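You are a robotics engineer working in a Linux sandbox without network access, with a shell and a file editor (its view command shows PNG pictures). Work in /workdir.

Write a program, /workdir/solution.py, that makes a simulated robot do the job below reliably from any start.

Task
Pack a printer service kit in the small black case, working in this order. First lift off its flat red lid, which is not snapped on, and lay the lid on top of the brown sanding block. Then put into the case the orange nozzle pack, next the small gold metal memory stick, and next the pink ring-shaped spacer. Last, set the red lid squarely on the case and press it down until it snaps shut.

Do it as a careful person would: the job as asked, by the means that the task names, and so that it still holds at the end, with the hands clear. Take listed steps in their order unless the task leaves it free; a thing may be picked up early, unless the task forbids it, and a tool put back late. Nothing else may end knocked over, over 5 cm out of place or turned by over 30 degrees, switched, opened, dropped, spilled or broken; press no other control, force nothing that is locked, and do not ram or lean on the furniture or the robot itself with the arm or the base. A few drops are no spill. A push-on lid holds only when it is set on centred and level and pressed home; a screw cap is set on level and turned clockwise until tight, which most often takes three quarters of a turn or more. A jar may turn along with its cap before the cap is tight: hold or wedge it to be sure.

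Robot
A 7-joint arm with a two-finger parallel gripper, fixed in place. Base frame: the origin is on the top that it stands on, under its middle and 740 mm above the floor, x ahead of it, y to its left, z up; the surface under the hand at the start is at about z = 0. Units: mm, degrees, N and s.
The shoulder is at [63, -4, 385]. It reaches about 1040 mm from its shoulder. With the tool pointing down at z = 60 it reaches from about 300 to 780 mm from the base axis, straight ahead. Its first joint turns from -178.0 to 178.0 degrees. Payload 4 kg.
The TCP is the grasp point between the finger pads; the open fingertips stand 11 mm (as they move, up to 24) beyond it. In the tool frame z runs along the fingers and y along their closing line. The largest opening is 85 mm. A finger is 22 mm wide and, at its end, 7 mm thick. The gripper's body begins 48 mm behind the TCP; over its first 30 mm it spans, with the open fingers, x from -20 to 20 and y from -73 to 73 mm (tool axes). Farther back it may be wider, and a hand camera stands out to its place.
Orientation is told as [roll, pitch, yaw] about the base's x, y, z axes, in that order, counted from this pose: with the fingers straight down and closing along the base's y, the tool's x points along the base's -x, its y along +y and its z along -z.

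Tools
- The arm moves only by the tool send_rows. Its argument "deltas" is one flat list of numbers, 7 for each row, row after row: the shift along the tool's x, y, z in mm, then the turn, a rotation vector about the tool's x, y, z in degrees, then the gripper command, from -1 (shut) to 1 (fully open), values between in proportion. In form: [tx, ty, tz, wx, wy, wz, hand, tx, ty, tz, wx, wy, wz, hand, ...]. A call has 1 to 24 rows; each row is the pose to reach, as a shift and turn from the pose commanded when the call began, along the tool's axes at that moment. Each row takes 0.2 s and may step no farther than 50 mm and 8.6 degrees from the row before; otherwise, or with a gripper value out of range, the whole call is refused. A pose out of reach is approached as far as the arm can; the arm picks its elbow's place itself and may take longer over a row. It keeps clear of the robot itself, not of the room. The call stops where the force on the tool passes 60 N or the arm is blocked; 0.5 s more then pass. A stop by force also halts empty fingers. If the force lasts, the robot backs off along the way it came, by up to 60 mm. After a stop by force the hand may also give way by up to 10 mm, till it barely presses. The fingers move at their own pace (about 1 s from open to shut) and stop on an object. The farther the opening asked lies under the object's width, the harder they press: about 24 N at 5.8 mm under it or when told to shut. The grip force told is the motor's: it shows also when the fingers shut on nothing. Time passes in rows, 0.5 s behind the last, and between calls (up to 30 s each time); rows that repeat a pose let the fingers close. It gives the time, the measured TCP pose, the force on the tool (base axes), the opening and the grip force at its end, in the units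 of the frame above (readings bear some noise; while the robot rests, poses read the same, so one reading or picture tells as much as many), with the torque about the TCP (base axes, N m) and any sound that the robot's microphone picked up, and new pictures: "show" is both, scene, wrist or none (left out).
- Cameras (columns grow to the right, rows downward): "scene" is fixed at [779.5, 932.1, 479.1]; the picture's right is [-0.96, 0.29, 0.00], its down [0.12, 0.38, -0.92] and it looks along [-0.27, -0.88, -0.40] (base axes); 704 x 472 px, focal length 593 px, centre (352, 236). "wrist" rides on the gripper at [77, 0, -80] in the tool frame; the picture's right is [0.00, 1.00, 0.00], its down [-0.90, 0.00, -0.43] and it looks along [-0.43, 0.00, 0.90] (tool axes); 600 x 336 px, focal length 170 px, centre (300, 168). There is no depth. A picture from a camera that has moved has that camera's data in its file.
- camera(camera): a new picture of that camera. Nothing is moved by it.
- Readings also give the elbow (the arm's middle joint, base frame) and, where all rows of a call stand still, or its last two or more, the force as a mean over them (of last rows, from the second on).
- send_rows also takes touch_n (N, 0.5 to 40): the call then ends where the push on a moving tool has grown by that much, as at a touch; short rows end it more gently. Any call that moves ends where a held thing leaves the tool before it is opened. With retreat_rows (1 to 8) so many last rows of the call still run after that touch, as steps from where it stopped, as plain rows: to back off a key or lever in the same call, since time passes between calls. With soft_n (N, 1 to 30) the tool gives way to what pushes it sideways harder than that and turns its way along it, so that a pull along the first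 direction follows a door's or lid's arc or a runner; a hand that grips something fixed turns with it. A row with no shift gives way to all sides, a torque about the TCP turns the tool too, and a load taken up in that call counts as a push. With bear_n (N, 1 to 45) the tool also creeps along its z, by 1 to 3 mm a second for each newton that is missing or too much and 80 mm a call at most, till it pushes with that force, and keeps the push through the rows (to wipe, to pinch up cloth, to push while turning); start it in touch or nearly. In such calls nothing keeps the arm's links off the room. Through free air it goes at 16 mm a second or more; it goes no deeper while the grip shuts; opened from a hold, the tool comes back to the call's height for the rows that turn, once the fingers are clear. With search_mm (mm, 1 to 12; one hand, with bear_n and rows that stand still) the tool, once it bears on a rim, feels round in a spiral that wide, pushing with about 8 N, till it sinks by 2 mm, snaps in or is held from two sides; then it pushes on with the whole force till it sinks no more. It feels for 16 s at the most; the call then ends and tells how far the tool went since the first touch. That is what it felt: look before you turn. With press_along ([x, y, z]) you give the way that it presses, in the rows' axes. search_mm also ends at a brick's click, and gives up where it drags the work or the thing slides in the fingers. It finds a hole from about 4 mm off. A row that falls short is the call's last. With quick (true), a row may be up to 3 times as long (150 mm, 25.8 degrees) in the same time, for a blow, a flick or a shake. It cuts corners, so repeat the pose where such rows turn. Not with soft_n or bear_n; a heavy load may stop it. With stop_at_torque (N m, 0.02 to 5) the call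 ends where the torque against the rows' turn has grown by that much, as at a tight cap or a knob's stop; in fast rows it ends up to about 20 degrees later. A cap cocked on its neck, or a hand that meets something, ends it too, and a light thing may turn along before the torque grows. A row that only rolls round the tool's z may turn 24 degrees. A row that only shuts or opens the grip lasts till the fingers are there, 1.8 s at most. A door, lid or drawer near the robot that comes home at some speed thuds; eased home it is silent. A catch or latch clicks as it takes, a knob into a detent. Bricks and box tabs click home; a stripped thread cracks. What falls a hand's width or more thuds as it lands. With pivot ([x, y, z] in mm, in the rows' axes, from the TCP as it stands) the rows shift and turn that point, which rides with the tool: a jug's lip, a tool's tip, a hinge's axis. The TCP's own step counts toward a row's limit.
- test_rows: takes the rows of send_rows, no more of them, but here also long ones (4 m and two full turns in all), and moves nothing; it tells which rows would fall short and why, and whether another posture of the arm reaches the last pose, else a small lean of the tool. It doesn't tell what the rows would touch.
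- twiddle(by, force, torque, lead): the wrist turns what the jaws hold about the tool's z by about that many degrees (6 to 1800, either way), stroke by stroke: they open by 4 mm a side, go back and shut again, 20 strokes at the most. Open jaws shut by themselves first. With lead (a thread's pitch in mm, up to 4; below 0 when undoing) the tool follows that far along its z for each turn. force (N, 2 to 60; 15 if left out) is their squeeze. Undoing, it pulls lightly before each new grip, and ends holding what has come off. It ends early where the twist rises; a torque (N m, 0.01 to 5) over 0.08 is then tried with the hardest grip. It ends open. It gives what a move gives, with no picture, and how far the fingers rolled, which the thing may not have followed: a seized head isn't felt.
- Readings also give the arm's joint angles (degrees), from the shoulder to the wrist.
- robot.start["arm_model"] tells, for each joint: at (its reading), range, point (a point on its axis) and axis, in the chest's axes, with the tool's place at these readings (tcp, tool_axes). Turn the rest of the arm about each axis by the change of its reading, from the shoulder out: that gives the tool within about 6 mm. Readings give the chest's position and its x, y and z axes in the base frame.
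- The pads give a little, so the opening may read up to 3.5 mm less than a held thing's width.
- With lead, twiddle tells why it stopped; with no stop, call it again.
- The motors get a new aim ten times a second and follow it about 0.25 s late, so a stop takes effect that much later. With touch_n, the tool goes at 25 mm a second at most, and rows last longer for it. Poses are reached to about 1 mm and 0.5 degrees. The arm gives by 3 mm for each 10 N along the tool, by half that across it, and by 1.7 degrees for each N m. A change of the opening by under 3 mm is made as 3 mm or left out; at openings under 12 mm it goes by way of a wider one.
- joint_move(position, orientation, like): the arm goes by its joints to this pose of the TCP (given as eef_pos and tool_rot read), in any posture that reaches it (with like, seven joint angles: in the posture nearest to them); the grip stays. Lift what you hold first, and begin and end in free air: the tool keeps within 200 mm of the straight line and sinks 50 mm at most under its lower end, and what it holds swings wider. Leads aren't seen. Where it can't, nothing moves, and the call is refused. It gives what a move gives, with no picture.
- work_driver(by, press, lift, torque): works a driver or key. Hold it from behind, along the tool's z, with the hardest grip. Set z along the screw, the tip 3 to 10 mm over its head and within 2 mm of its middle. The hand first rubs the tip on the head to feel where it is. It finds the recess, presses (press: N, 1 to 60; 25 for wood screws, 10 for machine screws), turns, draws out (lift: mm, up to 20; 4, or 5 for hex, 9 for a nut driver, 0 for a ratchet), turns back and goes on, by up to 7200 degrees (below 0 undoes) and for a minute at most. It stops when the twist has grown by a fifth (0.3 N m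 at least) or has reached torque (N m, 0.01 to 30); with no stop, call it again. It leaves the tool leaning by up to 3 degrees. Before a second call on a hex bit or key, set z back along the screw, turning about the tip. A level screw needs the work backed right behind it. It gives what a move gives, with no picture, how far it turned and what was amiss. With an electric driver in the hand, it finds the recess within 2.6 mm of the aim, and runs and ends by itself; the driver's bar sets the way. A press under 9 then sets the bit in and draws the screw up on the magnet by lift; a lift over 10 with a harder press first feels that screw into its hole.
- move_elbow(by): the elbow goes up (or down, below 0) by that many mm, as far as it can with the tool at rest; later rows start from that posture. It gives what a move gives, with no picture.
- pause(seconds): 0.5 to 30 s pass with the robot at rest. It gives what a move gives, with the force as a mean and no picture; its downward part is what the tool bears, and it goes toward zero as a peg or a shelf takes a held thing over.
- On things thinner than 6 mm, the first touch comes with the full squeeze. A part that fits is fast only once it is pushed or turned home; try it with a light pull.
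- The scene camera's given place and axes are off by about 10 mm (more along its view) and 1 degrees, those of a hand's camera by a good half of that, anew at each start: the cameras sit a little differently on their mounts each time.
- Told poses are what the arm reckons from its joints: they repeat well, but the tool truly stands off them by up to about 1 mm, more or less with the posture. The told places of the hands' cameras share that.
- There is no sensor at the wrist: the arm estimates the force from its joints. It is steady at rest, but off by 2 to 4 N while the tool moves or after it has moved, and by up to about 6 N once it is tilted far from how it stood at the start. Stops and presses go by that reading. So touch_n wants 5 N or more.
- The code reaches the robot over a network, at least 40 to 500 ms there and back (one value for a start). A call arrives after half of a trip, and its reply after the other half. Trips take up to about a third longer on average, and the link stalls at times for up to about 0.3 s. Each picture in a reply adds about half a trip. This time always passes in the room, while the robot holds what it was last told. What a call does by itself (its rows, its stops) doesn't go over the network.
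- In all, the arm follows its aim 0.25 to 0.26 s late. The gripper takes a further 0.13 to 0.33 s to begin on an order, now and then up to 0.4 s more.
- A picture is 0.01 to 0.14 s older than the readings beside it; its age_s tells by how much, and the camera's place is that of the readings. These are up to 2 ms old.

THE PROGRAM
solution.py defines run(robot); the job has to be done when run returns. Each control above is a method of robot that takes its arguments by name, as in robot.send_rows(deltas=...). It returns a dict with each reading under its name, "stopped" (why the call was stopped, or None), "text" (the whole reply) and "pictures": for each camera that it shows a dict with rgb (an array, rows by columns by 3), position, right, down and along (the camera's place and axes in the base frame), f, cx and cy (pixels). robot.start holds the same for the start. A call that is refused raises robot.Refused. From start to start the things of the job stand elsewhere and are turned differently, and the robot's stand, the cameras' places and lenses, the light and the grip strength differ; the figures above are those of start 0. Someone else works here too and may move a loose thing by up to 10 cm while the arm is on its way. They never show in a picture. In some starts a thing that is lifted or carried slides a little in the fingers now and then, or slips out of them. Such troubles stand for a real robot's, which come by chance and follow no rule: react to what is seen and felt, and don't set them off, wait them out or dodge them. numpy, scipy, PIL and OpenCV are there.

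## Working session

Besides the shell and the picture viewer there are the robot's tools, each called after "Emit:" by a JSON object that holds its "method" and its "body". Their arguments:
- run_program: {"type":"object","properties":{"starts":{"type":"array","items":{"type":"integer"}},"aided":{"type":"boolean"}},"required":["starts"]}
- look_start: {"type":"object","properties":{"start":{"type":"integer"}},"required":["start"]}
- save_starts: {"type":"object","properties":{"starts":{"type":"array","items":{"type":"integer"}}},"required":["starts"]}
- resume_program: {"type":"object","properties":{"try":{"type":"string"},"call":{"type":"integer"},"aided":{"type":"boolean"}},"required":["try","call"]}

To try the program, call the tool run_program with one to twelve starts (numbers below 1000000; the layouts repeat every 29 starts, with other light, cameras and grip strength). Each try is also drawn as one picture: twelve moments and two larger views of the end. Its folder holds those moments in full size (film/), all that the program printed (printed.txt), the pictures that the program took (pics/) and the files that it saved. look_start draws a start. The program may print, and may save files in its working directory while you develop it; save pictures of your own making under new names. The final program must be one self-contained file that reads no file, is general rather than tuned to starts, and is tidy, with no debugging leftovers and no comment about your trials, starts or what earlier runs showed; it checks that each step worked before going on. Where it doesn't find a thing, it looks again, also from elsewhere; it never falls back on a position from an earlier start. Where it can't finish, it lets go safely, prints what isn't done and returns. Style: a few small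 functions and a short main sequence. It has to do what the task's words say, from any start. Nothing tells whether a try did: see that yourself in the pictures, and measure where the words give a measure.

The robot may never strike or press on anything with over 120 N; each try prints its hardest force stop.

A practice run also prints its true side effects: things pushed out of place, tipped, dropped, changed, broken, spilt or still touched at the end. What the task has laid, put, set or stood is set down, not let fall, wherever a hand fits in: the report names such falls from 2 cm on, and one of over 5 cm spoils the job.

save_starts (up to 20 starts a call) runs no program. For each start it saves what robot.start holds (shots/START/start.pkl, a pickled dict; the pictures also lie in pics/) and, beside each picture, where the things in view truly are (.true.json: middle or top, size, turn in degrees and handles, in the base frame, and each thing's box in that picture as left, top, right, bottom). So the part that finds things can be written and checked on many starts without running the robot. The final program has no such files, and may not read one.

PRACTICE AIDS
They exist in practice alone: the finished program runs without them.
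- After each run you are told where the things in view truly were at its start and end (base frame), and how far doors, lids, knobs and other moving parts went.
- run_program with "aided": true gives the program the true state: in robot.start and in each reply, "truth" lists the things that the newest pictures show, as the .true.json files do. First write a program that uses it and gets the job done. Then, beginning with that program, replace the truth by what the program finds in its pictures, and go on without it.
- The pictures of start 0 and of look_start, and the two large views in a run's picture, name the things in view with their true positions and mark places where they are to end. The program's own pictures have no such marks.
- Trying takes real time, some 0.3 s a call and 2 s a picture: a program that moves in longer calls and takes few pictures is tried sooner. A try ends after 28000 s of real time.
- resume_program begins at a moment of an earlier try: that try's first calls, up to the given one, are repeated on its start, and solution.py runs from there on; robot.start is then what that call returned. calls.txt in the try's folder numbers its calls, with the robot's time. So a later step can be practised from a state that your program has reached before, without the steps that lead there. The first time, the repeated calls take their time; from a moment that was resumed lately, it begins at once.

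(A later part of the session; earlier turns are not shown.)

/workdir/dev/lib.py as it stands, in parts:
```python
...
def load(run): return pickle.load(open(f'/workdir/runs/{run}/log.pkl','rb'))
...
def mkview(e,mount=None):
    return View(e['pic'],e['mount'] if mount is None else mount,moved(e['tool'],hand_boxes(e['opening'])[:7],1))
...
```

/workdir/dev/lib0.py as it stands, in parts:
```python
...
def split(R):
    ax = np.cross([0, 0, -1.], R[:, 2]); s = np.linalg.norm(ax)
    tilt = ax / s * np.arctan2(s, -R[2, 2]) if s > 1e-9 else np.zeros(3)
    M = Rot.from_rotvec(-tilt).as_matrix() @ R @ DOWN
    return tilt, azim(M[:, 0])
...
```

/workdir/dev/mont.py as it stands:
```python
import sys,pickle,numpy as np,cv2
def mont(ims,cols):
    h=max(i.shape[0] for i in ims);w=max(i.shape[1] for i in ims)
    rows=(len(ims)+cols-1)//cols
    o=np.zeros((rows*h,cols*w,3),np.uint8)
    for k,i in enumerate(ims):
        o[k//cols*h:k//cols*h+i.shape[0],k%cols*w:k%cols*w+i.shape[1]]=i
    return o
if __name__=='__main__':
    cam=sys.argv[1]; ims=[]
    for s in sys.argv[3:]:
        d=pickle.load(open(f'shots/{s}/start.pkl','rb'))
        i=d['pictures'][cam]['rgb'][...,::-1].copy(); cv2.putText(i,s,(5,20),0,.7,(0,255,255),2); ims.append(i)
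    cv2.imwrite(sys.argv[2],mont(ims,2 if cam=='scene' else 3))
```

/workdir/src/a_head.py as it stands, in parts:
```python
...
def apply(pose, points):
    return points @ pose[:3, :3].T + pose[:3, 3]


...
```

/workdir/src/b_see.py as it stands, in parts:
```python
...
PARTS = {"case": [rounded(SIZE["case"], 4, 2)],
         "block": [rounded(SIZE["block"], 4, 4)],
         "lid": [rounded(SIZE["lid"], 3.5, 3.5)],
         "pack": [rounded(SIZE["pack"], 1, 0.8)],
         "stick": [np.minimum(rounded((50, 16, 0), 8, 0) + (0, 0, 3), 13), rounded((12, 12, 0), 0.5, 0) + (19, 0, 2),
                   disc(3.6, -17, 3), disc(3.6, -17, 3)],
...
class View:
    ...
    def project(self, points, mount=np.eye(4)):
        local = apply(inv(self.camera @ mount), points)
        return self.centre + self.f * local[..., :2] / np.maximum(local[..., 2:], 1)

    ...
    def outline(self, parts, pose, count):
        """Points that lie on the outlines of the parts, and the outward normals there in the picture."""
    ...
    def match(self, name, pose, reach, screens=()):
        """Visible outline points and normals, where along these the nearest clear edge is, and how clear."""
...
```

Emit:
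{"method": "run_program", "body": {"starts": [1000,1002,1005,1007,1010,1012,1015,1017,1020,1022,1025,1027]}}

```text
start 1000: the program ran to its end; ended at 418 s after 225 calls; force stops 0; side effects: none; picture: runs/065_start1000/film.png
truly, at the start (base frame, mm): fuse case lid middle [378.0, 184.0, 67.0], turned 159.0 degrees; sanding block middle [547.0, 140.0, 15.0], turned -89.0 degrees; nozzle pack middle [566.0, 395.0, 9.0], turned 103.0 degrees; fuse case middle [379.0, 184.0, 30.0], turned 159.0 degrees; metal memory stick middle [132.0, 309.0, 3.0], turned 81.0 degrees; pink printed spacer middle [424.0, 399.0, 10.0], turned -171.0 degrees; pink printed cube middle [588.0, 12.0, 13.0], turned 116.0 degrees; steel tweezers middle [434.0, 20.0, 4.0], turned 166.0 degrees; tweezer leaf middle [437.0, 14.0, 4.0], turned to -0.0 degrees (shut 0.0, open 4.0); grey printed bracket middle [490.0, -52.0, 18.0], turned -32.0 degrees; blue printed gear middle [585.0, -50.0, 10.0], turned 79.0 degrees; blue printed hook middle [651.0, -23.0, 8.0], turned -106.0 degrees; green printed cube middle [710.0, 35.0, 13.0], turned -143.0 degrees; cross screwdriver middle [480.0, -120.0, 15.0], turned -178.0 degrees; insulating tape middle [280.0, -270.0, 430.0], turned 180.0 degrees; orange filament spool middle [610.0, -330.0, 453.0], turned -140.0 degrees
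truly, at the end (base frame, mm): fuse case lid middle [376.0, 185.0, 67.0], turned 159.0 degrees; sanding block middle [547.0, 140.0, 15.0], turned -89.0 degrees; fuse case middle [376.0, 185.0, 30.0], turned 160.0 degrees; sponge middle [250.0, 200.0, 16.0]; tweezer leaf middle [437.0, 14.0, 4.0], turned to -0.0 degrees (shut 0.0, open 4.0); steel tweezers middle [434.0, 20.0, 4.0], turned 166.0 degrees; grey printed bracket middle [490.0, -52.0, 18.0], turned -32.0 degrees; wire brush middle [300.0, -68.0, 20.0], turned -179.0 degrees; pink printed cube middle [588.0, 12.0, 13.0], turned 116.0 degrees; blue printed gear middle [585.0, -50.0, 10.0], turned 79.0 degrees; cross screwdriver middle [480.0, -120.0, 15.0], turned -178.0 degrees; blue printed hook middle [651.0, -23.0, 8.0], turned -106.0 degrees; pliers middle [259.0, -162.0, 8.0], turned 180.0 degrees; microfibre cloth middle [23.0, 105.0, 3.0], its own corners [[174.0, 272.0, 3.0], [-142.0, 255.0, 4.0], [-128.0, -61.0, 3.0], [190.0, -46.0, 5.0]], 100% lying open; green printed cube middle [710.0, 35.0, 13.0], turned -143.0 degrees; stuck first layer middle [750.0, 190.0, 9.0], turned 180.0 degrees
truly, parts that move: tweezer leaf turns from 0 (shut) to 4 (open) degrees: -0 at the start, -0 to -0 on the way, -0 at the end
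188 DROP stick [442. 162.   3.] 63
190 RETRY the stick slipped out
Trying again: the stick slipped out.
226 RETRY the stick slipped out
Trying again: the stick slipped out.
266 LAID stick True [588. 378. 104.] [35. 64. -1. 56.  1. 60. -3.]
266 RETRY the stick had to be moved first
Trying again: the stick had to be moved first.
333 DROP spacer [442. 157.  10.] 57
336 RETRY the spacer slipped out
Trying again: the spacer slipped out.
end 418 snapped True cpu 36

start 1002: the program ran to its end; ended at 599 s after 258 calls; force stops 0; side effects: none; picture: runs/065_start1002/film.png
truly, at the start (base frame, mm): fuse case lid middle [449.0, 348.0, 67.0], turned 180.0 degrees; sanding block middle [376.0, 160.0, 15.0], turned 121.0 degrees; nozzle pack middle [576.0, 305.0, 9.0], turned 78.0 degrees; fuse case middle [450.0, 348.0, 30.0], turned 180.0 degrees; metal memory stick middle [237.0, 403.0, 3.0], turned -49.0 degrees; pink printed spacer middle [499.0, 521.0, 10.0], turned 46.0 degrees; pink printed cube middle [588.0, 12.0, 13.0], turned 116.0 degrees; steel tweezers middle [434.0, 20.0, 4.0], turned 166.0 degrees; tweezer leaf middle [437.0, 14.0, 4.0], turned to -0.0 degrees (shut 0.0, open 4.0); grey printed bracket middle [490.0, -52.0, 18.0], turned -32.0 degrees; blue printed gear middle [585.0, -50.0, 10.0], turned 79.0 degrees; blue printed hook middle [651.0, -23.0, 8.0], turned -106.0 degrees; green printed cube middle [710.0, 35.0, 13.0], turned -143.0 degrees; cross screwdriver middle [480.0, -120.0, 15.0], turned -178.0 degrees; white printed spacer middle [698.0, -66.0, 10.0], turned 42.0 degrees; ruler middle [750.0, 85.0, 2.0], turned 180.0 degrees
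truly, at the end (base frame, mm): fuse case lid middle [450.0, 349.0, 67.0], turned 180.0 degrees; sanding block middle [376.0, 160.0, 15.0], turned 121.0 degrees; fuse case middle [450.0, 350.0, 30.0], turned 180.0 degrees; sponge middle [250.0, 200.0, 16.0]; steel tweezers middle [434.0, 20.0, 4.0], turned 166.0 degrees; tweezer leaf middle [437.0, 14.0, 4.0], turned to -0.0 degrees (shut 0.0, open 4.0); stuck first layer middle [750.0, 190.0, 9.0], turned 180.0 degrees; spare build plate middle [750.0, 190.0, 3.0], turned 180.0 degrees; pink printed cube middle [588.0, 12.0, 13.0], turned 116.0 degrees; grey printed bracket middle [490.0, -52.0, 18.0], turned -32.0 degrees; ruler middle [750.0, 85.0, 2.0], turned 180.0 degrees; green printed cube middle [710.0, 35.0, 13.0], turned -143.0 degrees
truly, parts that move: tweezer leaf turns from 0 (shut) to 4 (open) degrees: -0 at the start, -0 to -0 on the way, -0 at the end
156 DROP pack [529. 363.   9.] 60
160 RETRY the pack slipped out
Trying again: the pack slipped out.
213 LAID pack True [504. 127.  96.] [ 16.  46.  -0. 103.   0.  31.  -2.]
213 RETRY the pack had to be moved first
Trying again: the pack had to be moved first.
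317 DROP stick [459. 389.   3.] 63
320 RETRY the stick slipped out
Trying again: the stick slipped out.
387 LAID stick True [604. 354. 105.] [33. 64. -0. 57.  0. 60. -2.]
387 RETRY the stick had to be moved first
Trying again: the stick had to be moved first.
456 LAID stick True [523. 124. 108.] [14. 61. -0. 69. -0. 75. -1.]
456 RETRY the stick had to be moved first
Trying again: the stick had to be moved first.
end 598 snapped True cpu 71

start 1005: the program ran to its end; ended at 183 s after 91 calls; force stops 0; side effects: none; picture: runs/065_start1005/film.png
truly, at the start (base frame, mm): fuse case lid middle [376.0, 202.0, 67.0], turned 90.0 degrees; sanding block middle [516.0, 289.0, 15.0], turned -50.0 degrees; nozzle pack middle [875.0, 335.0, 9.0], turned -173.0 degrees; fuse case middle [376.0, 201.0, 30.0], turned 90.0 degrees; metal memory stick middle [378.0, 453.0, 3.0], turned 28.0 degrees; pink printed spacer middle [437.0, 389.0, 10.0], turned -158.0 degrees; sponge middle [250.0, 200.0, 16.0]; steel tweezers middle [434.0, 20.0, 4.0], turned 166.0 degrees; tweezer leaf middle [437.0, 14.0, 4.0], turned to -0.0 degrees (shut 0.0, open 4.0); pink printed cube middle [588.0, 12.0, 13.0], turned 116.0 degrees; stuck first layer middle [750.0, 190.0, 9.0], turned 180.0 degrees; spare build plate middle [750.0, 190.0, 3.0], turned 180.0 degrees; grey printed bracket middle [490.0, -52.0, 18.0], turned -32.0 degrees; green printed cube middle [710.0, 35.0, 13.0], turned -143.0 degrees
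truly, at the end (base frame, mm): fuse case lid middle [516.0, 290.0, 36.0], turned -50.0 degrees; sanding block middle [516.0, 289.0, 15.0], turned -50.0 degrees; nozzle pack middle [965.0, 342.0, 9.0], turned -180.0 degrees; fuse case middle [376.0, 201.0, 30.0], turned 90.0 degrees; metal memory stick middle [378.0, 453.0, 3.0], turned 28.0 degrees; pink printed spacer middle [437.0, 389.0, 10.0], turned -158.0 degrees; sponge middle [250.0, 200.0, 16.0]; steel tweezers middle [434.0, 20.0, 4.0], turned 166.0 degrees; tweezer leaf middle [437.0, 14.0, 4.0], turned to -0.0 degrees (shut 0.0, open 4.0); pink printed cube middle [588.0, 12.0, 13.0], turned 116.0 degrees; grey printed bracket middle [490.0, -52.0, 18.0], turned -32.0 degrees
truly, parts that move: tweezer leaf turns from 0 (shut) to 4 (open) degrees: -0 at the start, -0 to -0 on the way, -0 at the end
153 RETRY the fingers missed the pack
Trying again: the fingers missed the pack.
172 RETRY the pack has moved
Trying again: the pack has moved.
180 LAID pack False [407. 252. 250.] [ 36.  16.  -1. 129.  15.  10. -20.]
Stopped: the pack is out of reach. Not done: put the nozzle pack into the case; put the memory stick into the case; put the spacer into the case; snap the lid shut on the case.
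end 183 snapped False cpu 21

start 1007: the program ran to its end; ended at 543 s after 236 calls; force stops 0; side effects: none; picture: runs/065_start1007/film.png
truly, at the start (base frame, mm): fuse case lid middle [449.0, 361.0, 67.0], turned 180.0 degrees; sanding block middle [466.0, 179.0, 15.0], turned 112.0 degrees; nozzle pack middle [746.0, 490.0, 9.0], turned -111.0 degrees; fuse case middle [450.0, 361.0, 30.0], turned 180.0 degrees; metal memory stick middle [333.0, 313.0, 3.0], turned -159.0 degrees; pink printed spacer middle [310.0, 382.0, 10.0], turned 93.0 degrees; blue printed gear middle [585.0, -50.0, 10.0], turned 79.0 degrees; grey printed bracket middle [490.0, -52.0, 18.0], turned -32.0 degrees; pink printed cube middle [588.0, 12.0, 13.0], turned 116.0 degrees; cross screwdriver middle [480.0, -120.0, 15.0], turned -178.0 degrees; orange filament spool middle [610.0, -330.0, 453.0], turned -140.0 degrees; blue printed hook middle [651.0, -23.0, 8.0], turned -106.0 degrees; hex key middle [670.0, -115.0, 3.0], turned -175.0 degrees; steel tweezers middle [434.0, 20.0, 4.0], turned 166.0 degrees; tweezer leaf middle [437.0, 14.0, 4.0], turned to -0.0 degrees (shut 0.0, open 4.0); white printed spacer middle [698.0, -66.0, 10.0], turned 42.0 degrees
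truly, at the end (base frame, mm): fuse case lid middle [448.0, 363.0, 67.0], turned -179.0 degrees; sanding block middle [466.0, 179.0, 15.0], turned 112.0 degrees; fuse case middle [448.0, 364.0, 30.0], turned -179.0 degrees; sponge middle [250.0, 200.0, 16.0]; steel tweezers middle [434.0, 20.0, 4.0], turned 166.0 degrees; stuck first layer middle [750.0, 190.0, 9.0], turned 180.0 degrees; tweezer leaf middle [437.0, 14.0, 4.0], turned to -0.0 degrees (shut 0.0, open 4.0); spare build plate middle [750.0, 190.0, 3.0], turned 180.0 degrees; pink printed cube middle [588.0, 12.0, 13.0], turned 116.0 degrees; grey printed bracket middle [490.0, -52.0, 18.0], turned -32.0 degrees; ruler middle [750.0, 85.0, 2.0], turned 180.0 degrees
truly, parts that move: tweezer leaf turns from 0 (shut) to 4 (open) degrees: -0 at the start, -0 to -0 on the way, -0 at the end
181 DROP pack [529. 372.   9.] 60
185 RETRY the pack slipped out
Trying again: the pack slipped out.
296 DROP stick [461. 319.   3.] 63
300 RETRY the stick slipped out
Trying again: the stick slipped out.
365 LAID stick True [592. 373. 107.] [44. 68. -2. 51. 23. 68. 67.]
365 RETRY the stick had to be moved first
Trying again: the stick had to be moved first.
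438 DROP spacer [519. 375.  10.] 57
442 RETRY the spacer slipped out
Trying again: the spacer slipped out.
end 542 snapped True cpu 39

start 1010: the program ran to its end; ended at 424 s after 209 calls; force stops 0; side effects: none; picture: runs/065_start1010/film.png
truly, at the start (base frame, mm): fuse case lid middle [399.0, 344.0, 67.0], turned 180.0 degrees; sanding block middle [385.0, 268.0, 15.0], turned -2.0 degrees; nozzle pack middle [562.0, 307.0, 9.0], turned 155.0 degrees; fuse case middle [400.0, 344.0, 30.0], turned 180.0 degrees; metal memory stick middle [148.0, 347.0, 3.0], turned -62.0 degrees; pink printed spacer middle [598.0, 466.0, 10.0], turned -146.0 degrees; sponge middle [200.0, 200.0, 16.0]
truly, at the end (base frame, mm): fuse case lid middle [399.0, 335.0, 67.0], turned 172.0 degrees; sanding block middle [418.0, 243.0, 15.0], turned -2.0 degrees; fuse case middle [399.0, 335.0, 30.0], turned 171.0 degrees; metal memory stick middle [422.0, 371.0, 3.0], turned 166.0 degrees; sponge middle [200.0, 200.0, 16.0]; steel tweezers middle [384.0, 20.0, 4.0], turned 166.0 degrees; tweezer leaf middle [387.0, 14.0, 4.0], turned to -0.0 degrees (shut 0.0, open 4.0); spare build plate middle [700.0, 190.0, 3.0], turned 180.0 degrees; pink printed cube middle [538.0, 12.0, 13.0], turned 116.0 degrees; grey printed bracket middle [440.0, -52.0, 18.0], turned -32.0 degrees; ruler middle [700.0, 85.0, 2.0], turned 180.0 degrees; blue printed gear middle [535.0, -50.0, 10.0], turned 79.0 degrees
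truly, parts that move: tweezer leaf turns from 0 (shut) to 4 (open) degrees: -0 at the start, -0 to -0 on the way, -0 at the end
198 DROP stick [407. 385.   3.] 63
201 RETRY the stick slipped out
Trying again: the stick slipped out.
240 RETRY the fingers missed the stick
Trying again: the fingers missed the stick.
279 RETRY the stick has moved
Trying again: the stick has moved.
307 DROP spacer [329. 333.  10.] 57
310 RETRY the spacer slipped out
Trying again: the spacer slipped out.
361 LAID lid False [376. 300. 250.] [ 46.  17.   0. 128.  15.  11. -22.]
374 DRAGGED lid
374 RETRY the lid had to be moved first
Trying again: the lid had to be moved first.
end 423 snapped True cpu 38

start 1012: the program ran to its end; ended at 461 s after 241 calls; force stops 0; side effects: none; picture: runs/065_start1012/film.png
truly, at the start (base frame, mm): fuse case lid middle [552.0, 217.0, 67.0], turned -88.0 degrees; sanding block middle [437.0, 77.0, 15.0], turned -127.0 degrees; nozzle pack middle [722.0, 429.0, 9.0], turned 46.0 degrees; fuse case middle [552.0, 217.0, 30.0], turned -88.0 degrees; metal memory stick middle [194.0, 469.0, 3.0], turned 119.0 degrees; pink printed spacer middle [364.0, 220.0, 10.0], turned -166.0 degrees
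truly, at the end (base frame, mm): fuse case lid middle [557.0, 219.0, 66.0], turned -87.0 degrees; sanding block middle [438.0, 77.0, 15.0], turned -127.0 degrees; fuse case middle [557.0, 219.0, 30.0], turned -87.0 degrees; stuck first layer middle [750.0, 140.0, 9.0], turned 180.0 degrees; spare build plate middle [750.0, 140.0, 3.0], turned 180.0 degrees; pink printed cube middle [588.0, -38.0, 13.0], turned 116.0 degrees; ruler middle [750.0, 35.0, 2.0], turned 180.0 degrees; steel tweezers middle [434.0, -30.0, 4.0], turned 166.0 degrees; green printed cube middle [710.0, -15.0, 13.0], turned -143.0 degrees; tweezer leaf middle [437.0, -36.0, 4.0], turned to -0.0 degrees (shut 0.0, open 4.0); blue printed hook middle [651.0, -73.0, 8.0], turned -106.0 degrees; sponge middle [250.0, 150.0, 16.0]; blue printed gear middle [585.0, -100.0, 10.0], turned 79.0 degrees; grey printed bracket middle [490.0, -102.0, 18.0], turned -32.0 degrees; orange printed gear middle [765.0, -50.0, 10.0], turned 180.0 degrees; orange printed star middle [818.0, -19.0, 6.0], turned 153.0 degrees
truly, parts that move: tweezer leaf turns from 0 (shut) to 4 (open) degrees: -0 at the start, -0 to -0 on the way, -0 at the end
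144 DROP pack [607. 197.   9.] 60
146 RETRY the pack slipped out
Trying again: the pack slipped out.
207 LAID pack True [587. 383.  99.] [45. 69. -1. 50. 22. 68. 68.]
207 RETRY the pack had to be moved first
Trying again: the pack had to be moved first.
276 DROP stick [510. 215.   3.] 63
279 RETRY the stick slipped out
Trying again: the stick slipped out.
339 LAID stick True [429. 352. 106.] [ 22.  56.  -1. 129.  44. -53.   7.]
339 RETRY the stick had to be moved first
Trying again: the stick had to be moved first.
end 460 snapped True cpu 48

start 1015: the program ran to its end; ended at 446 s after 231 calls; force stops 0; side effects: none; picture: runs/065_start1015/film.png
truly, at the start (base frame, mm): fuse case lid middle [525.0, 41.0, 67.0], turned 84.0 degrees; sanding block middle [407.0, 170.0, 15.0], turned 138.0 degrees; nozzle pack middle [810.0, 228.0, 9.0], turned 35.0 degrees; fuse case middle [525.0, 41.0, 30.0], turned 84.0 degrees; metal memory stick middle [355.0, 53.0, 3.0], turned -91.0 degrees; pink printed spacer middle [647.0, 414.0, 10.0], turned -1.0 degrees; steel tweezers middle [434.0, -80.0, 4.0], turned 166.0 degrees; tweezer leaf middle [437.0, -86.0, 4.0], turned to -0.0 degrees (shut 0.0, open 4.0); pink printed cube middle [588.0, -88.0, 13.0], turned 116.0 degrees; grey printed bracket middle [490.0, -152.0, 18.0], turned -32.0 degrees; sponge middle [250.0, 100.0, 16.0]; blue printed gear middle [585.0, -150.0, 10.0], turned 79.0 degrees; green printed cube middle [710.0, -65.0, 13.0], turned -143.0 degrees; stuck first layer middle [750.0, 90.0, 9.0], turned 180.0 degrees; blue printed hook middle [651.0, -123.0, 8.0], turned -106.0 degrees; spare build plate middle [750.0, 90.0, 3.0], turned 180.0 degrees
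truly, at the end (base frame, mm): fuse case lid middle [527.0, 40.0, 66.0], turned 84.0 degrees; sanding block middle [407.0, 170.0, 15.0], turned 138.0 degrees; fuse case middle [527.0, 40.0, 30.0], turned 84.0 degrees; pink printed cube middle [588.0, -88.0, 13.0], turned 116.0 degrees; steel tweezers middle [434.0, -80.0, 4.0], turned 166.0 degrees; tweezer leaf middle [437.0, -86.0, 4.0], turned to -0.0 degrees (shut 0.0, open 4.0); grey printed bracket middle [490.0, -152.0, 18.0], turned -32.0 degrees; blue printed gear middle [585.0, -150.0, 10.0], turned 79.0 degrees; green printed cube middle [710.0, -65.0, 13.0], turned -143.0 degrees; blue printed hook middle [651.0, -123.0, 8.0], turned -106.0 degrees; stuck first layer middle [750.0, 90.0, 9.0], turned 180.0 degrees; spare build plate middle [750.0, 90.0, 3.0], turned 180.0 degrees; ruler middle [750.0, -15.0, 2.0], turned 180.0 degrees; cross screwdriver middle [480.0, -220.0, 15.0], turned -178.0 degrees; white printed spacer middle [698.0, -166.0, 10.0], turned 42.0 degrees; orange printed gear middle [765.0, -100.0, 10.0], turned 180.0 degrees
truly, parts that move: tweezer leaf turns from 0 (shut) to 4 (open) degrees: -0 at the start, -0 to -0 on the way, -0 at the end
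200 DROP stick [489.  76.   3.] 63
203 RETRY the stick slipped out
Trying again: the stick slipped out.
212 confirm stick [489.  76.   3.] False pic 38
263 LAID stick True [634. 264. 108.] [25. 52. -0. 89.  4. 19. -6.]
263 RETRY the stick had to be moved first
Trying again: the stick had to be moved first.
294 RETRY the stick slipped out
Trying again: the stick slipped out.
361 DROP spacer [567.  22.  10.] 57
363 RETRY the spacer slipped out
Trying again: the spacer slipped out.
end 446 snapped True cpu 39

start 1017: the program ran to its end; ended at 453 s after 215 calls; force stops 0; side effects: none; picture: runs/065_start1017/film.png
truly, at the start (base frame, mm): fuse case lid middle [388.0, 207.0, 67.0], turned 180.0 degrees; sanding block middle [526.0, 74.0, 15.0], turned 29.0 degrees; nozzle pack middle [394.0, 310.0, 9.0], turned 177.0 degrees; fuse case middle [388.0, 207.0, 30.0], turned 180.0 degrees; metal memory stick middle [240.0, 448.0, 3.0], turned -161.0 degrees; pink printed spacer middle [561.0, 393.0, 10.0], turned 130.0 degrees; steel tweezers middle [434.0, -30.0, 4.0], turned 166.0 degrees; tweezer leaf middle [437.0, -36.0, 4.0], turned to -0.0 degrees (shut 0.0, open 4.0); sponge middle [250.0, 150.0, 16.0]; pink printed cube middle [588.0, -38.0, 13.0], turned 116.0 degrees; grey printed bracket middle [490.0, -102.0, 18.0], turned -32.0 degrees
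truly, at the end (base frame, mm): fuse case lid middle [387.0, 207.0, 66.0], turned 179.0 degrees; sanding block middle [527.0, 74.0, 15.0], turned 30.0 degrees; fuse case middle [387.0, 207.0, 30.0], turned 180.0 degrees; sponge middle [250.0, 150.0, 16.0]; tweezer leaf middle [437.0, -36.0, 4.0], turned to -0.0 degrees (shut 0.0, open 4.0); steel tweezers middle [434.0, -30.0, 4.0], turned 166.0 degrees; pink printed cube middle [588.0, -38.0, 13.0], turned 116.0 degrees; grey printed bracket middle [490.0, -102.0, 18.0], turned -32.0 degrees; wire brush middle [300.0, -118.0, 20.0], turned -179.0 degrees; blue printed gear middle [585.0, -100.0, 10.0], turned 79.0 degrees; spare build plate middle [750.0, 140.0, 3.0], turned 180.0 degrees; cross screwdriver middle [480.0, -170.0, 15.0], turned -178.0 degrees; microfibre cloth middle [23.0, 55.0, 3.0], its own corners [[174.0, 222.0, 3.0], [-142.0, 205.0, 4.0], [-128.0, -111.0, 3.0], [190.0, -96.0, 5.0]], 100% lying open; ruler middle [750.0, 35.0, 2.0], turned 180.0 degrees
truly, parts that move: tweezer leaf turns from 0 (shut) to 4 (open) degrees: -0 at the start, -0 to -0 on the way, -0 at the end
191 DROP stick [416. 250.   3.] 63
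194 RETRY the stick slipped out
Trying again: the stick slipped out.
248 LAID stick True [466. 368. 108.] [41. 65. -1. 56. -0. 78. -3.]
248 RETRY the stick had to be moved first
Trying again: the stick had to be moved first.
315 RETRY the fingers missed the spacer
Trying again: the fingers missed the spacer.
332 RETRY the spacer has moved
Trying again: the spacer has moved.
359 DROP spacer [413. 252.  10.] 57
362 RETRY the spacer slipped out
Trying again: the spacer slipped out.
end 453 snapped True cpu 38

start 1020: the program ran to its end; ended at 405 s after 206 calls; force stops 0; side effects: none; picture: runs/065_start1020/film.png
truly, at the start (base frame, mm): fuse case lid middle [381.0, 246.0, 67.0], turned 0.0 degrees; sanding block middle [458.0, 137.0, 15.0], turned 79.0 degrees; nozzle pack middle [810.0, 345.0, 9.0], turned 21.0 degrees; fuse case middle [381.0, 246.0, 30.0], turned 0.0 degrees; metal memory stick middle [420.0, 307.0, 3.0], turned -21.0 degrees; pink printed spacer middle [480.0, 518.0, 10.0], turned -161.0 degrees; sponge middle [250.0, 200.0, 16.0]
truly, at the end (base frame, mm): fuse case lid middle [379.0, 247.0, 67.0], turned 0.0 degrees; sanding block middle [458.0, 137.0, 15.0], turned 79.0 degrees; fuse case middle [379.0, 247.0, 30.0], turned 0.0 degrees; metal memory stick middle [445.0, 234.0, 3.0], turned -93.0 degrees; sponge middle [250.0, 200.0, 16.0]; tweezer leaf middle [437.0, 14.0, 4.0], turned to -0.0 degrees (shut 0.0, open 4.0); steel tweezers middle [434.0, 20.0, 4.0], turned 166.0 degrees; grey printed bracket middle [490.0, -52.0, 18.0], turned -32.0 degrees; pink printed cube middle [588.0, 12.0, 13.0], turned 116.0 degrees; wire brush middle [300.0, -68.0, 20.0], turned -179.0 degrees; blue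 printed gear middle [585.0, -50.0, 10.0], turned 79.0 degrees; stuck first layer middle [750.0, 190.0, 9.0], turned 180.0 degrees; spare build plate middle [750.0, 190.0, 3.0], turned 180.0 degrees; cross screwdriver middle [480.0, -120.0, 15.0], turned -178.0 degrees; microfibre cloth middle [23.0, 105.0, 3.0], its own corners [[173.0, 272.0, 3.0], [-142.0, 255.0, 4.0], [-128.0, -61.0, 3.0], [190.0, -46.0, 5.0]], 100% lying open; blue printed hook middle [651.0, -23.0, 8.0], turned -106.0 degrees
truly, parts that move: tweezer leaf turns from 0 (shut) to 4 (open) degrees: -0 at the start, -0 to -0 on the way, -0 at the end
155 DROP pack [460. 250.   9.] 54
158 RETRY the pack slipped out
Trying again: the pack slipped out.
178 LAID pack False [412. 247. 250.] [ 37.  16.   1. 129.  11.  10. -16.]
193 DRAGGED pack
193 RETRY the pack had to be moved first
Trying again: the pack had to be moved first.
289 LAID stick True [594. 369. 104.] [34. 64.  0. 57.  0. 60. -3.]
289 RETRY the stick had to be moved first
Trying again: the stick had to be moved first.
320 DROP stick [445. 235.   3.] 63
322 RETRY the stick slipped out
Trying again: the stick slipped out.
end 405 snapped True cpu 32

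start 1022: the program ran to its end; ended at 785 s after 341 calls; force stops 0; side effects: none; picture: runs/065_start1022/film.png
truly, at the start (base frame, mm): fuse case lid middle [533.0, 204.0, 67.0], turned 149.0 degrees; sanding block middle [363.0, 115.0, 15.0], turned -50.0 degrees; nozzle pack middle [848.0, 286.0, 9.0], turned 102.0 degrees; fuse case middle [533.0, 204.0, 30.0], turned 150.0 degrees; metal memory stick middle [204.0, 392.0, 3.0], turned -143.0 degrees; pink printed spacer middle [603.0, 428.0, 10.0], turned -37.0 degrees; steel tweezers middle [434.0, -30.0, 4.0], turned 166.0 degrees; tweezer leaf middle [437.0, -36.0, 4.0], turned to -0.0 degrees (shut 0.0, open 4.0); grey printed bracket middle [490.0, -102.0, 18.0], turned -32.0 degrees; pink printed cube middle [588.0, -38.0, 13.0], turned 116.0 degrees; blue printed gear middle [585.0, -100.0, 10.0], turned 79.0 degrees; cross screwdriver middle [480.0, -170.0, 15.0], turned -178.0 degrees; blue printed hook middle [651.0, -73.0, 8.0], turned -106.0 degrees; insulating tape middle [280.0, -320.0, 430.0], turned 180.0 degrees; wire brush middle [300.0, -118.0, 20.0], turned -179.0 degrees; green printed cube middle [710.0, -15.0, 13.0], turned -143.0 degrees
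truly, at the end (base frame, mm): fuse case lid middle [534.0, 205.0, 67.0], turned 149.0 degrees; sanding block middle [363.0, 115.0, 15.0], turned -50.0 degrees; fuse case middle [534.0, 204.0, 30.0], turned 149.0 degrees; stuck first layer middle [750.0, 140.0, 9.0], turned 180.0 degrees; spare build plate middle [750.0, 140.0, 3.0], turned 180.0 degrees; pink printed cube middle [588.0, -38.0, 13.0], turned 116.0 degrees; steel tweezers middle [434.0, -30.0, 4.0], turned 166.0 degrees; tweezer leaf middle [437.0, -36.0, 4.0], turned to -0.0 degrees (shut 0.0, open 4.0); green printed cube middle [710.0, -15.0, 13.0], turned -143.0 degrees; ruler middle [750.0, 35.0, 2.0], turned 180.0 degrees; sponge middle [250.0, 150.0, 16.0]; blue printed hook middle [651.0, -73.0, 8.0], turned -106.0 degrees; grey printed bracket middle [490.0, -102.0, 18.0], turned -32.0 degrees; blue printed gear middle [585.0, -100.0, 10.0], turned 79.0 degrees; orange printed gear middle [765.0, -50.0, 10.0], turned 180.0 degrees; white printed spacer middle [698.0, -116.0, 10.0], turned 42.0 degrees
truly, parts that move: tweezer leaf turns from 0 (shut) to 4 (open) degrees: -0 at the start, -0 to -0 on the way, -0 at the end
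214 LAID pack True [450. 336. 100.] [ 42.  46.  -0. 123. -10. -20.   4.]
214 RETRY the pack had to be moved first
Trying again: the pack had to be moved first.
292 RETRY the fingers missed the stick
Trying again: the fingers missed the stick.
311 RETRY the stick has moved
Trying again: the stick has moved.
339 DROP stick [496. 178.   3.] 63
342 RETRY the stick slipped out
Trying again: the stick slipped out.
355 confirm stick [497. 179.   3.] False pic 50
380 confirm stick [496. 179.   3.] False pic 54
411 confirm stick [486. 473.   8.] False pic 59
429 LAID stick False [441. 189. 250.] [ 26.  16.  -1. 129.  12.  10. -15.]
448 DRAGGED stick
448 RETRY the stick had to be moved first
Trying again: the stick had to be moved first.
459 confirm block [365. 114.  15.] False pic 65
562 LAID stick True [455. 359. 105.] [42. 51. -0. 88. -0. 41. -3.]
562 RETRY the stick had to be moved first
Trying again: the stick had to be moved first.
646 DROP spacer [496. 174.  10.] 57
649 RETRY the spacer slipped out
Trying again: the spacer slipped out.
668 LAID spacer False [454. 158. 250.] [ 24.  16.   2. 130.   6.  10. -10.]
687 DRAGGED spacer
687 RETRY the spacer had to be moved first
Trying again: the spacer had to be moved first.
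end 784 snapped True cpu 77

start 1025: the program ran to its end; ended at 535 s after 269 calls; force stops 0; side effects: none; picture: runs/065_start1025/film.png
truly, at the start (base frame, mm): fuse case lid middle [424.0, 225.0, 67.0], turned -134.0 degrees; sanding block middle [519.0, 73.0, 15.0], turned -79.0 degrees; nozzle pack middle [505.0, 411.0, 9.0], turned 3.0 degrees; fuse case middle [425.0, 225.0, 30.0], turned -134.0 degrees; metal memory stick middle [341.0, 424.0, 3.0], turned 150.0 degrees; pink printed spacer middle [406.0, 320.0, 10.0], turned -36.0 degrees; sponge middle [250.0, 150.0, 16.0]
truly, at the end (base frame, mm): fuse case lid middle [420.0, 223.0, 67.0], turned -135.0 degrees; sanding block middle [520.0, 73.0, 15.0], turned -79.0 degrees; fuse case middle [420.0, 223.0, 30.0], turned -135.0 degrees; sponge middle [250.0, 150.0, 16.0]; steel tweezers middle [434.0, -30.0, 4.0], turned 166.0 degrees; tweezer leaf middle [437.0, -36.0, 4.0], turned to -0.0 degrees (shut 0.0, open 4.0); pink printed cube middle [588.0, -38.0, 13.0], turned 116.0 degrees; grey printed bracket middle [490.0, -102.0, 18.0], turned -32.0 degrees; stuck first layer middle [750.0, 140.0, 9.0], turned 180.0 degrees; spare build plate middle [750.0, 140.0, 3.0], turned 180.0 degrees; blue printed gear middle [585.0, -100.0, 10.0], turned 79.0 degrees; wire brush middle [300.0, -118.0, 20.0], turned -179.0 degrees; green printed cube middle [710.0, -15.0, 13.0], turned -143.0 degrees; blue printed hook middle [651.0, -73.0, 8.0], turned -106.0 degrees; ruler middle [750.0, 35.0, 2.0], turned 180.0 degrees; cross screwdriver middle [480.0, -170.0, 15.0], turned -178.0 degrees
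truly, parts that move: tweezer leaf turns from 0 (shut) to 4 (open) degrees: -0 at the start, -0 to -0 on the way, -0 at the end
205 DROP stick [482. 263.   3.] 63
208 RETRY the stick slipped out
Trying again: the stick slipped out.
223 LAID stick False [442. 186. 250.] [ 27.  16.  -0. 129.  10.  10. -14.]
240 DRAGGED stick
240 RETRY the stick had to be moved first
Trying again: the stick had to be moved first.
272 RETRY the fingers missed the stick
Trying again: the fingers missed the stick.
300 RETRY the stick has moved
Trying again: the stick has moved.
312 confirm block [519.  73.  15.] False pic 51
373 LAID stick True [617. 339. 107.] [35. 70. -1. 43.  9. 74. 50.]
373 RETRY the stick had to be moved first
Trying again: the stick had to be moved first.
441 DROP spacer [480. 261.  10.] 57
444 RETRY the spacer slipped out
Trying again: the spacer slipped out.
end 534 snapped True cpu 45

start 1027: the program ran to its end; ended at 761 s after 377 calls; force stops 0; side effects: none; picture: runs/065_start1027/film.png
truly, at the start (base frame, mm): fuse case lid middle [449.0, 253.0, 67.0], turned 180.0 degrees; sanding block middle [295.0, -31.0, 15.0], turned -91.0 degrees; nozzle pack middle [749.0, 399.0, 9.0], turned -2.0 degrees; fuse case middle [450.0, 253.0, 30.0], turned 180.0 degrees; metal memory stick middle [145.0, 336.0, 3.0], turned -83.0 degrees; pink printed spacer middle [347.0, 300.0, 10.0], turned 32.0 degrees
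truly, at the end (base frame, mm): fuse case lid middle [449.0, 241.0, 67.0], turned 172.0 degrees; sanding block middle [295.0, -31.0, 15.0], turned -91.0 degrees; fuse case middle [449.0, 242.0, 30.0], turned 172.0 degrees; sponge middle [250.0, 100.0, 16.0]; steel tweezers middle [434.0, -80.0, 4.0], turned 166.0 degrees; tweezer leaf middle [437.0, -86.0, 4.0], turned to -0.0 degrees (shut 0.0, open 4.0); stuck first layer middle [750.0, 90.0, 9.0], turned 180.0 degrees; spare build plate middle [750.0, 90.0, 3.0], turned 180.0 degrees; pink printed cube middle [588.0, -88.0, 13.0], turned 116.0 degrees; grey printed bracket middle [490.0, -152.0, 18.0], turned -32.0 degrees; ruler middle [750.0, -15.0, 2.0], turned 180.0 degrees; green printed cube middle [710.0, -65.0, 13.0], turned -143.0 degrees; blue printed gear middle [585.0, -150.0, 10.0], turned 79.0 degrees
truly, parts that move: tweezer leaf turns from 0 (shut) to 4 (open) degrees: -0 at the start, -0 to -0 on the way, -0 at the end
185 DROP stick [460. 295.   3.] 63
188 RETRY the stick slipped out
Trying again: the stick slipped out.
223 RETRY the fingers missed the stick
Trying again: the fingers missed the stick.
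247 LAID stick False [458. 307. 105.] [  53.   70.    3.   57.   20.   86. -150.]
265 RETRY the stick wasn't felt where it was seen
Trying again: the stick wasn't felt where it was seen.
296 RETRY the fingers missed the stick
Trying again: the fingers missed the stick.
368 RETRY the fingers missed the stick
Trying again: the fingers missed the stick.
397 RETRY the fingers missed the stick
Trying again: the fingers missed the stick.
429 LAID stick False [473. 296. 104.] [  47.   74.    3.   46.   15.   96. -156.]
450 RETRY the stick wasn't felt where it was seen
Trying again: the stick wasn't felt where it was seen.
464 LAID stick False [440. 191. 250.] [ 28.  16.   1. 129.   8.  10. -12.]
482 DRAGGED stick
482 RETRY the stick had to be moved first
Trying again: the stick had to be moved first.
562 LAID stick True [616. 277. 107.] [ 27.  51.  -0. 107.  -9. -12.   6.]
562 RETRY the stick had to be moved first
Trying again: the stick had to be moved first.
673 DROP spacer [428. 288.  10.] 57
676 RETRY the spacer slipped out
Trying again: the spacer slipped out.
end 761 snapped True cpu 72
```

```bash
cd /workdir && for s in 1010 1020; do echo == $s; awk '/DROP stick/{f=1} f' runs/065_start$s/events.txt | grep -E "fit|confirm|RETRY|grip|pic|spotted" | cut -c1-120 | head -60 | tr '\n' ';' ; echo; done
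```

```text
== 1010
201 RETRY the stick slipped out;pic 39 wrist;pic 40 wrist;209 fit stick 0.72 [407.0, 385.0, 3.0] moved 1;pic 41 wrist;213 fit stick 0.81 [408.0, 385.0, 3.0] moved 0;213 confirm stick [408. 385.   3.] True pic 41;213 fit case 0.62 [397.0, 340.0, 30.0] moved 4;213 fit block 0 [375.0, 274.0, 15.0] moved 11;213 not spotted block pic 41;213 grip stick None;pic 42 wrist;217 grip stick (np.int64(50), np.int64(70), 4.6, array([409., 397.,  24.]), 40);pic 43 wrist;229 fit stick 0.8 [407.0, 385.0, 3.0] moved 0;229 grip stick (np.int64(50), np.int64(70), 4.6, array([409., 397.,  24.]), 40);240 RETRY the fingers missed the stick;244 grip stick None;pic 44 wrist;253 grip stick (np.int64(50), np.int64(70), 4.6, array([409., 397.,  24.]), 40);pic 45 wrist;265 fit stick 0.82 [421.0, 371.0, 7.0] moved 20;pic 46 wrist;pic 47 wrist;277 fit stick 0.82 [422.0, 370.0, 7.0] moved 1;pic 48 wrist;279 fit stick 0.65 [423.0, 370.0, 7.0] moved 1;279 confirm stick [421. 371.   7.] True pic 48;279 RETRY the stick has moved;283 grip spacer (np.int64(22), np.int64(42), 0.5, array([595., 463.,  33.]), 12);pic 49 wrist;288 fit spacer 0.79 [598.0, 466.0, 10.0] moved 0;288 grip spacer (np.int64(22), np.int64(42), 0.5, array([595., 464.,  33.]), 12);310 RETRY the spacer slipped out;pic 50 wrist;pic 51 wrist;318 fit spacer 0.83 [293.0, 338.0, 10.0] moved 0;pic 52 wrist;320 fit spacer 0.93 [293.0, 338.0, 10.0] moved 1;320 confirm spacer [293. 338.  10.] True pic 52;320 fit case 0.82 [398.0, 331.0, 30.0] moved 10;320 fit block 0 [385.0, 276.0, 15.0] moved 8;320 not spotted block pic 52;320 grip spacer (np.int64(22), np.int64(42), 0.0, array([293., 338.,  31.]), 0);pic 53 wrist;326 fit spacer 0.87 [293.0, 338.0, 10.0] moved 0;326 grip spacer (np.int64(22), np.int64(42), 0.0, array([293., 338.,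  31.]), 0);pic 54 wrist;344 fit case 0.59 [398.0, 333.0, 30.0] moved 1;pic 55 wrist;346 fit case 0.93 [398.0, 332.0, 30.0] moved 0;pic 56 wrist;356 fit case 0.68 [398.0, 332.0, 30.0] moved 0;356 fit spacer 0.79 [378.0, 334.0, 32.0] moved 1;356 grip lid None;pic 57 wrist;361 grip lid None;374 RETRY the lid had to be moved first;pic 58 wrist;pic 59 wrist;
== 1020
322 RETRY the stick slipped out;pic 49 wrist;pic 50 wrist;331 fit stick 0.7 [445.0, 234.0, 3.0] moved 2;pic 51 wrist;334 fit stick 0.78 [445.0, 235.0, 3.0] moved 1;334 confirm stick [445. 235.   3.] True pic 51;334 fit case 0.55 [397.0, 247.0, 30.0] moved 18;334 fit block 0 [458.0, 139.0, 15.0] moved 1;334 not spotted block pic 51;334 grip spacer (np.int64(22), np.int64(42), 0.0, array([480., 519.,  31.]), 0);pic 52 wrist;340 fit spacer 0.86 [480.0, 519.0, 10.0] moved 0;340 grip spacer (np.int64(22), np.int64(42), 0.0, array([480., 519.,  31.]), 0);pic 53 wrist;354 fit case 0.9 [380.0, 248.0, 30.0] moved 17;pic 54 wrist;356 fit case 0.96 [380.0, 247.0, 30.0] moved 1;pic 55 wrist;365 fit case 0.99 [380.0, 248.0, 30.0] moved 0;365 fit spacer 0.87 [400.0, 246.0, 32.0] moved 1;365 grip lid (np.int64(62), np.int64(82), 0.0, array([458., 137.,  50.]), 0);pic 56 wrist;369 fit lid 0.99 [458.0, 138.0, 36.0] moved 0;369 grip lid (np.int64(62), np.int64(82), 0.0, array([458., 138.,  50.]), 0);pic 57 wrist;384 fit case 0.78 [380.0, 247.0, 30.0] moved 1;pic 58 wrist;386 fit case 0 [376.0, 259.0, 30.0] moved 12;386 not spotted case pic 58;pic 59 wrist;393 fit lid 0.87 [379.0, 248.0, 66.0] moved 1;pic 60 wrist;405 fit lid 0.99 [379.0, 248.0, 66.0] moved 0;
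```

```bash
cd /workdir && python3 - <<'E'
import glob,re,collections
T=collections.defaultdict(list)
for f in sorted(glob.glob('runs/0[3-6]*/events.txt')):
    for l in open(f):
        m=re.match(r'\d+ fit (\w+) ([\d.]+) \[.*\] moved (\d+)',l)
        if m: T[m[1]].append((float(m[2]),int(m[3]),f.split('/')[1],l.split()[0]))
for n,v in T.items():
    c=collections.Counter((('<.5','.5-.62','.62-.75','>.75')[(s>.5)+(s>.62)+(s>.75)],('<5','5-20','>20')[(m>=5)+(m>20)]) for s,m,*_ in v)
    print(n,len(v),sorted(c.items()))
print([x for x in T['case'] if .5<x[0]<=.75 and x[1]>=5])
print([x for x in T['block'] if .5<x[0]<=.75 and x[1]>=5])
E
cat > /tmp/a.py <<'E'
import sys; sys.path.insert(0,'/workdir/dev')
from lib import *
ims=[]
for run,k in (('065_start1020',51),('065_start1010',43),('065_start1010',45),('065_start1010',48)):
    L=load(run); e=L[k]; v=mkview(e); im=e['pic']['rgb'][...,::-1].copy()
    for P,col in ((e['poses'],(0,255,0)),(L[k+1]['poses'],(255,0,255))):
        p,n=v.outline(PARTS['case'],P['case'],60)
        for q in v.project(apply(P['case'],p)): cv2.circle(im,tuple(q.round().astype(int)),1,col,-1)
    ims.append(im)
cv2.imwrite('/tmp/o.png',mont(ims,2))
E
OMP_NUM_THREADS=1 python3 /tmp/a.py; awk '/DROP stick/{f=1} f' runs/065_start1010/events.txt | awk '$1>=229 && $1<=245' | cut -c1-200
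```

```text
lid 1461 [(('.62-.75', '5-20'), 18), (('.62-.75', '<5'), 54), (('<.5', '5-20'), 9), (('<.5', '<5'), 7), (('<.5', '>20'), 2), (('>.75', '5-20'), 266), (('>.75', '<5'), 1098), (('>.75', '>20'), 7)]
block 512 [(('.5-.62', '5-20'), 4), (('.5-.62', '<5'), 14), (('.62-.75', '5-20'), 1), (('.62-.75', '<5'), 32), (('<.5', '5-20'), 51), (('<.5', '<5'), 64), (('<.5', '>20'), 4), (('>.75', '5-20'), 8), (('>.75', '<5'), 327), (('>.75', '>20'), 7)]
pack 960 [(('.5-.62', '5-20'), 2), (('.5-.62', '<5'), 14), (('.5-.62', '>20'), 1), (('.62-.75', '5-20'), 7), (('.62-.75', '<5'), 66), (('.62-.75', '>20'), 2), (('<.5', '5-20'), 1), (('<.5', '<5'), 8), (('<.5', '>20'), 6), (('>.75', '5-20'), 51), (('>.75', '<5'), 718), (('>.75', '>20'), 84)]
stick 851 [(('.5-.62', '5-20'), 1), (('.5-.62', '<5'), 44), (('.62-.75', '5-20'), 4), (('.62-.75', '<5'), 221), (('.62-.75', '>20'), 2), (('<.5', '5-20'), 14), (('<.5', '<5'), 29), (('<.5', '>20'), 16), (('>.75', '5-20'), 8), (('>.75', '<5'), 503), (('>.75', '>20'), 9)]
spacer 604 [(('.5-.62', '5-20'), 1), (('.5-.62', '<5'), 19), (('.5-.62', '>20'), 2), (('.62-.75', '5-20'), 7), (('.62-.75', '<5'), 91), (('.62-.75', '>20'), 1), (('<.5', '5-20'), 4), (('<.5', '<5'), 11), (('>.75', '5-20'), 18), (('>.75', '<5'), 441), (('>.75', '>20'), 9)]
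case 1299 [(('.5-.62', '5-20'), 1), (('.5-.62', '<5'), 78), (('.5-.62', '>20'), 1), (('.62-.75', '5-20'), 2), (('.62-.75', '<5'), 242), (('.62-.75', '>20'), 1), (('<.5', '5-20'), 77), (('<.5', '<5'), 72), (('<.5', '>20'), 12), (('>.75', '5-20'), 4), (('>.75', '<5'), 808), (('>.75', '>20'), 1)]
[(0.51, 35, '046_start1025', '232'), (0.66, 37, '046_start1025', '262'), (0.73, 5, '046_start1028', '274'), (0.55, 18, '065_start1020', '334'), (0.67, 12, '065_start1027', '275')]
[(0.55, 5, '036_start49', '61'), (0.67, 5, '039_start104', '48'), (0.54, 9, '040_start222', '136'), (0.57, 6, '040_start227', '92'), (0.56, 6, '065_start1015', '110')]
229 #115 joint_move [409.7, 396.8, 104.6] [58, 79, 3, 34, 14, 103, -155] w70.8/0.0 F[1.1, -0.7, -0.8] None None
229 fit stick 0.8 [407.0, 385.0, 3.0] moved 0
229 grip stick (np.int64(50), np.int64(70), 4.6, array([409., 397.,  24.]), 40)
231 #117 send_rows [409.7, 396.8, 104.7] [58, 79, 3, 34, 14, 103, -155] w70.8/0.0 F[1.1, -0.6, -0.5] None None
232 #118 send_rows [408.3, 396.3, 104.4] [59, 78, 3, 35, 14, 102, -155] w70.8/0.1 F[0.8, -0.2, -1.2] None None
237 #119 send_rows [408.7, 396.6, 23.7] [59, 87, 4, 30, 13, 99, -156] w70.8/0.1 F[1.0, -0.7, -0.1] None None
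240 #120 send_rows [408.5, 396.5, 25.2] [59, 87, 4, 30, 13, 100, -156] w0.0/25.6 F[2.0, -1.1, 2.7] None None
240 RETRY the fingers missed the stick
242 #121 send_rows [409.3, 397.1, 25.5] [59, 88, 4, 29, 13, 100, -156] w8.4/0.2 F[1.5, -1.7, 4.7] None None
244 #122 send_rows [408.4, 396.8, 109.6] [59, 78, 2, 35, 15, 103, -155] w8.7/0.0 F[0.8, -1.2, -1.8] None None
244 grip stick None
```

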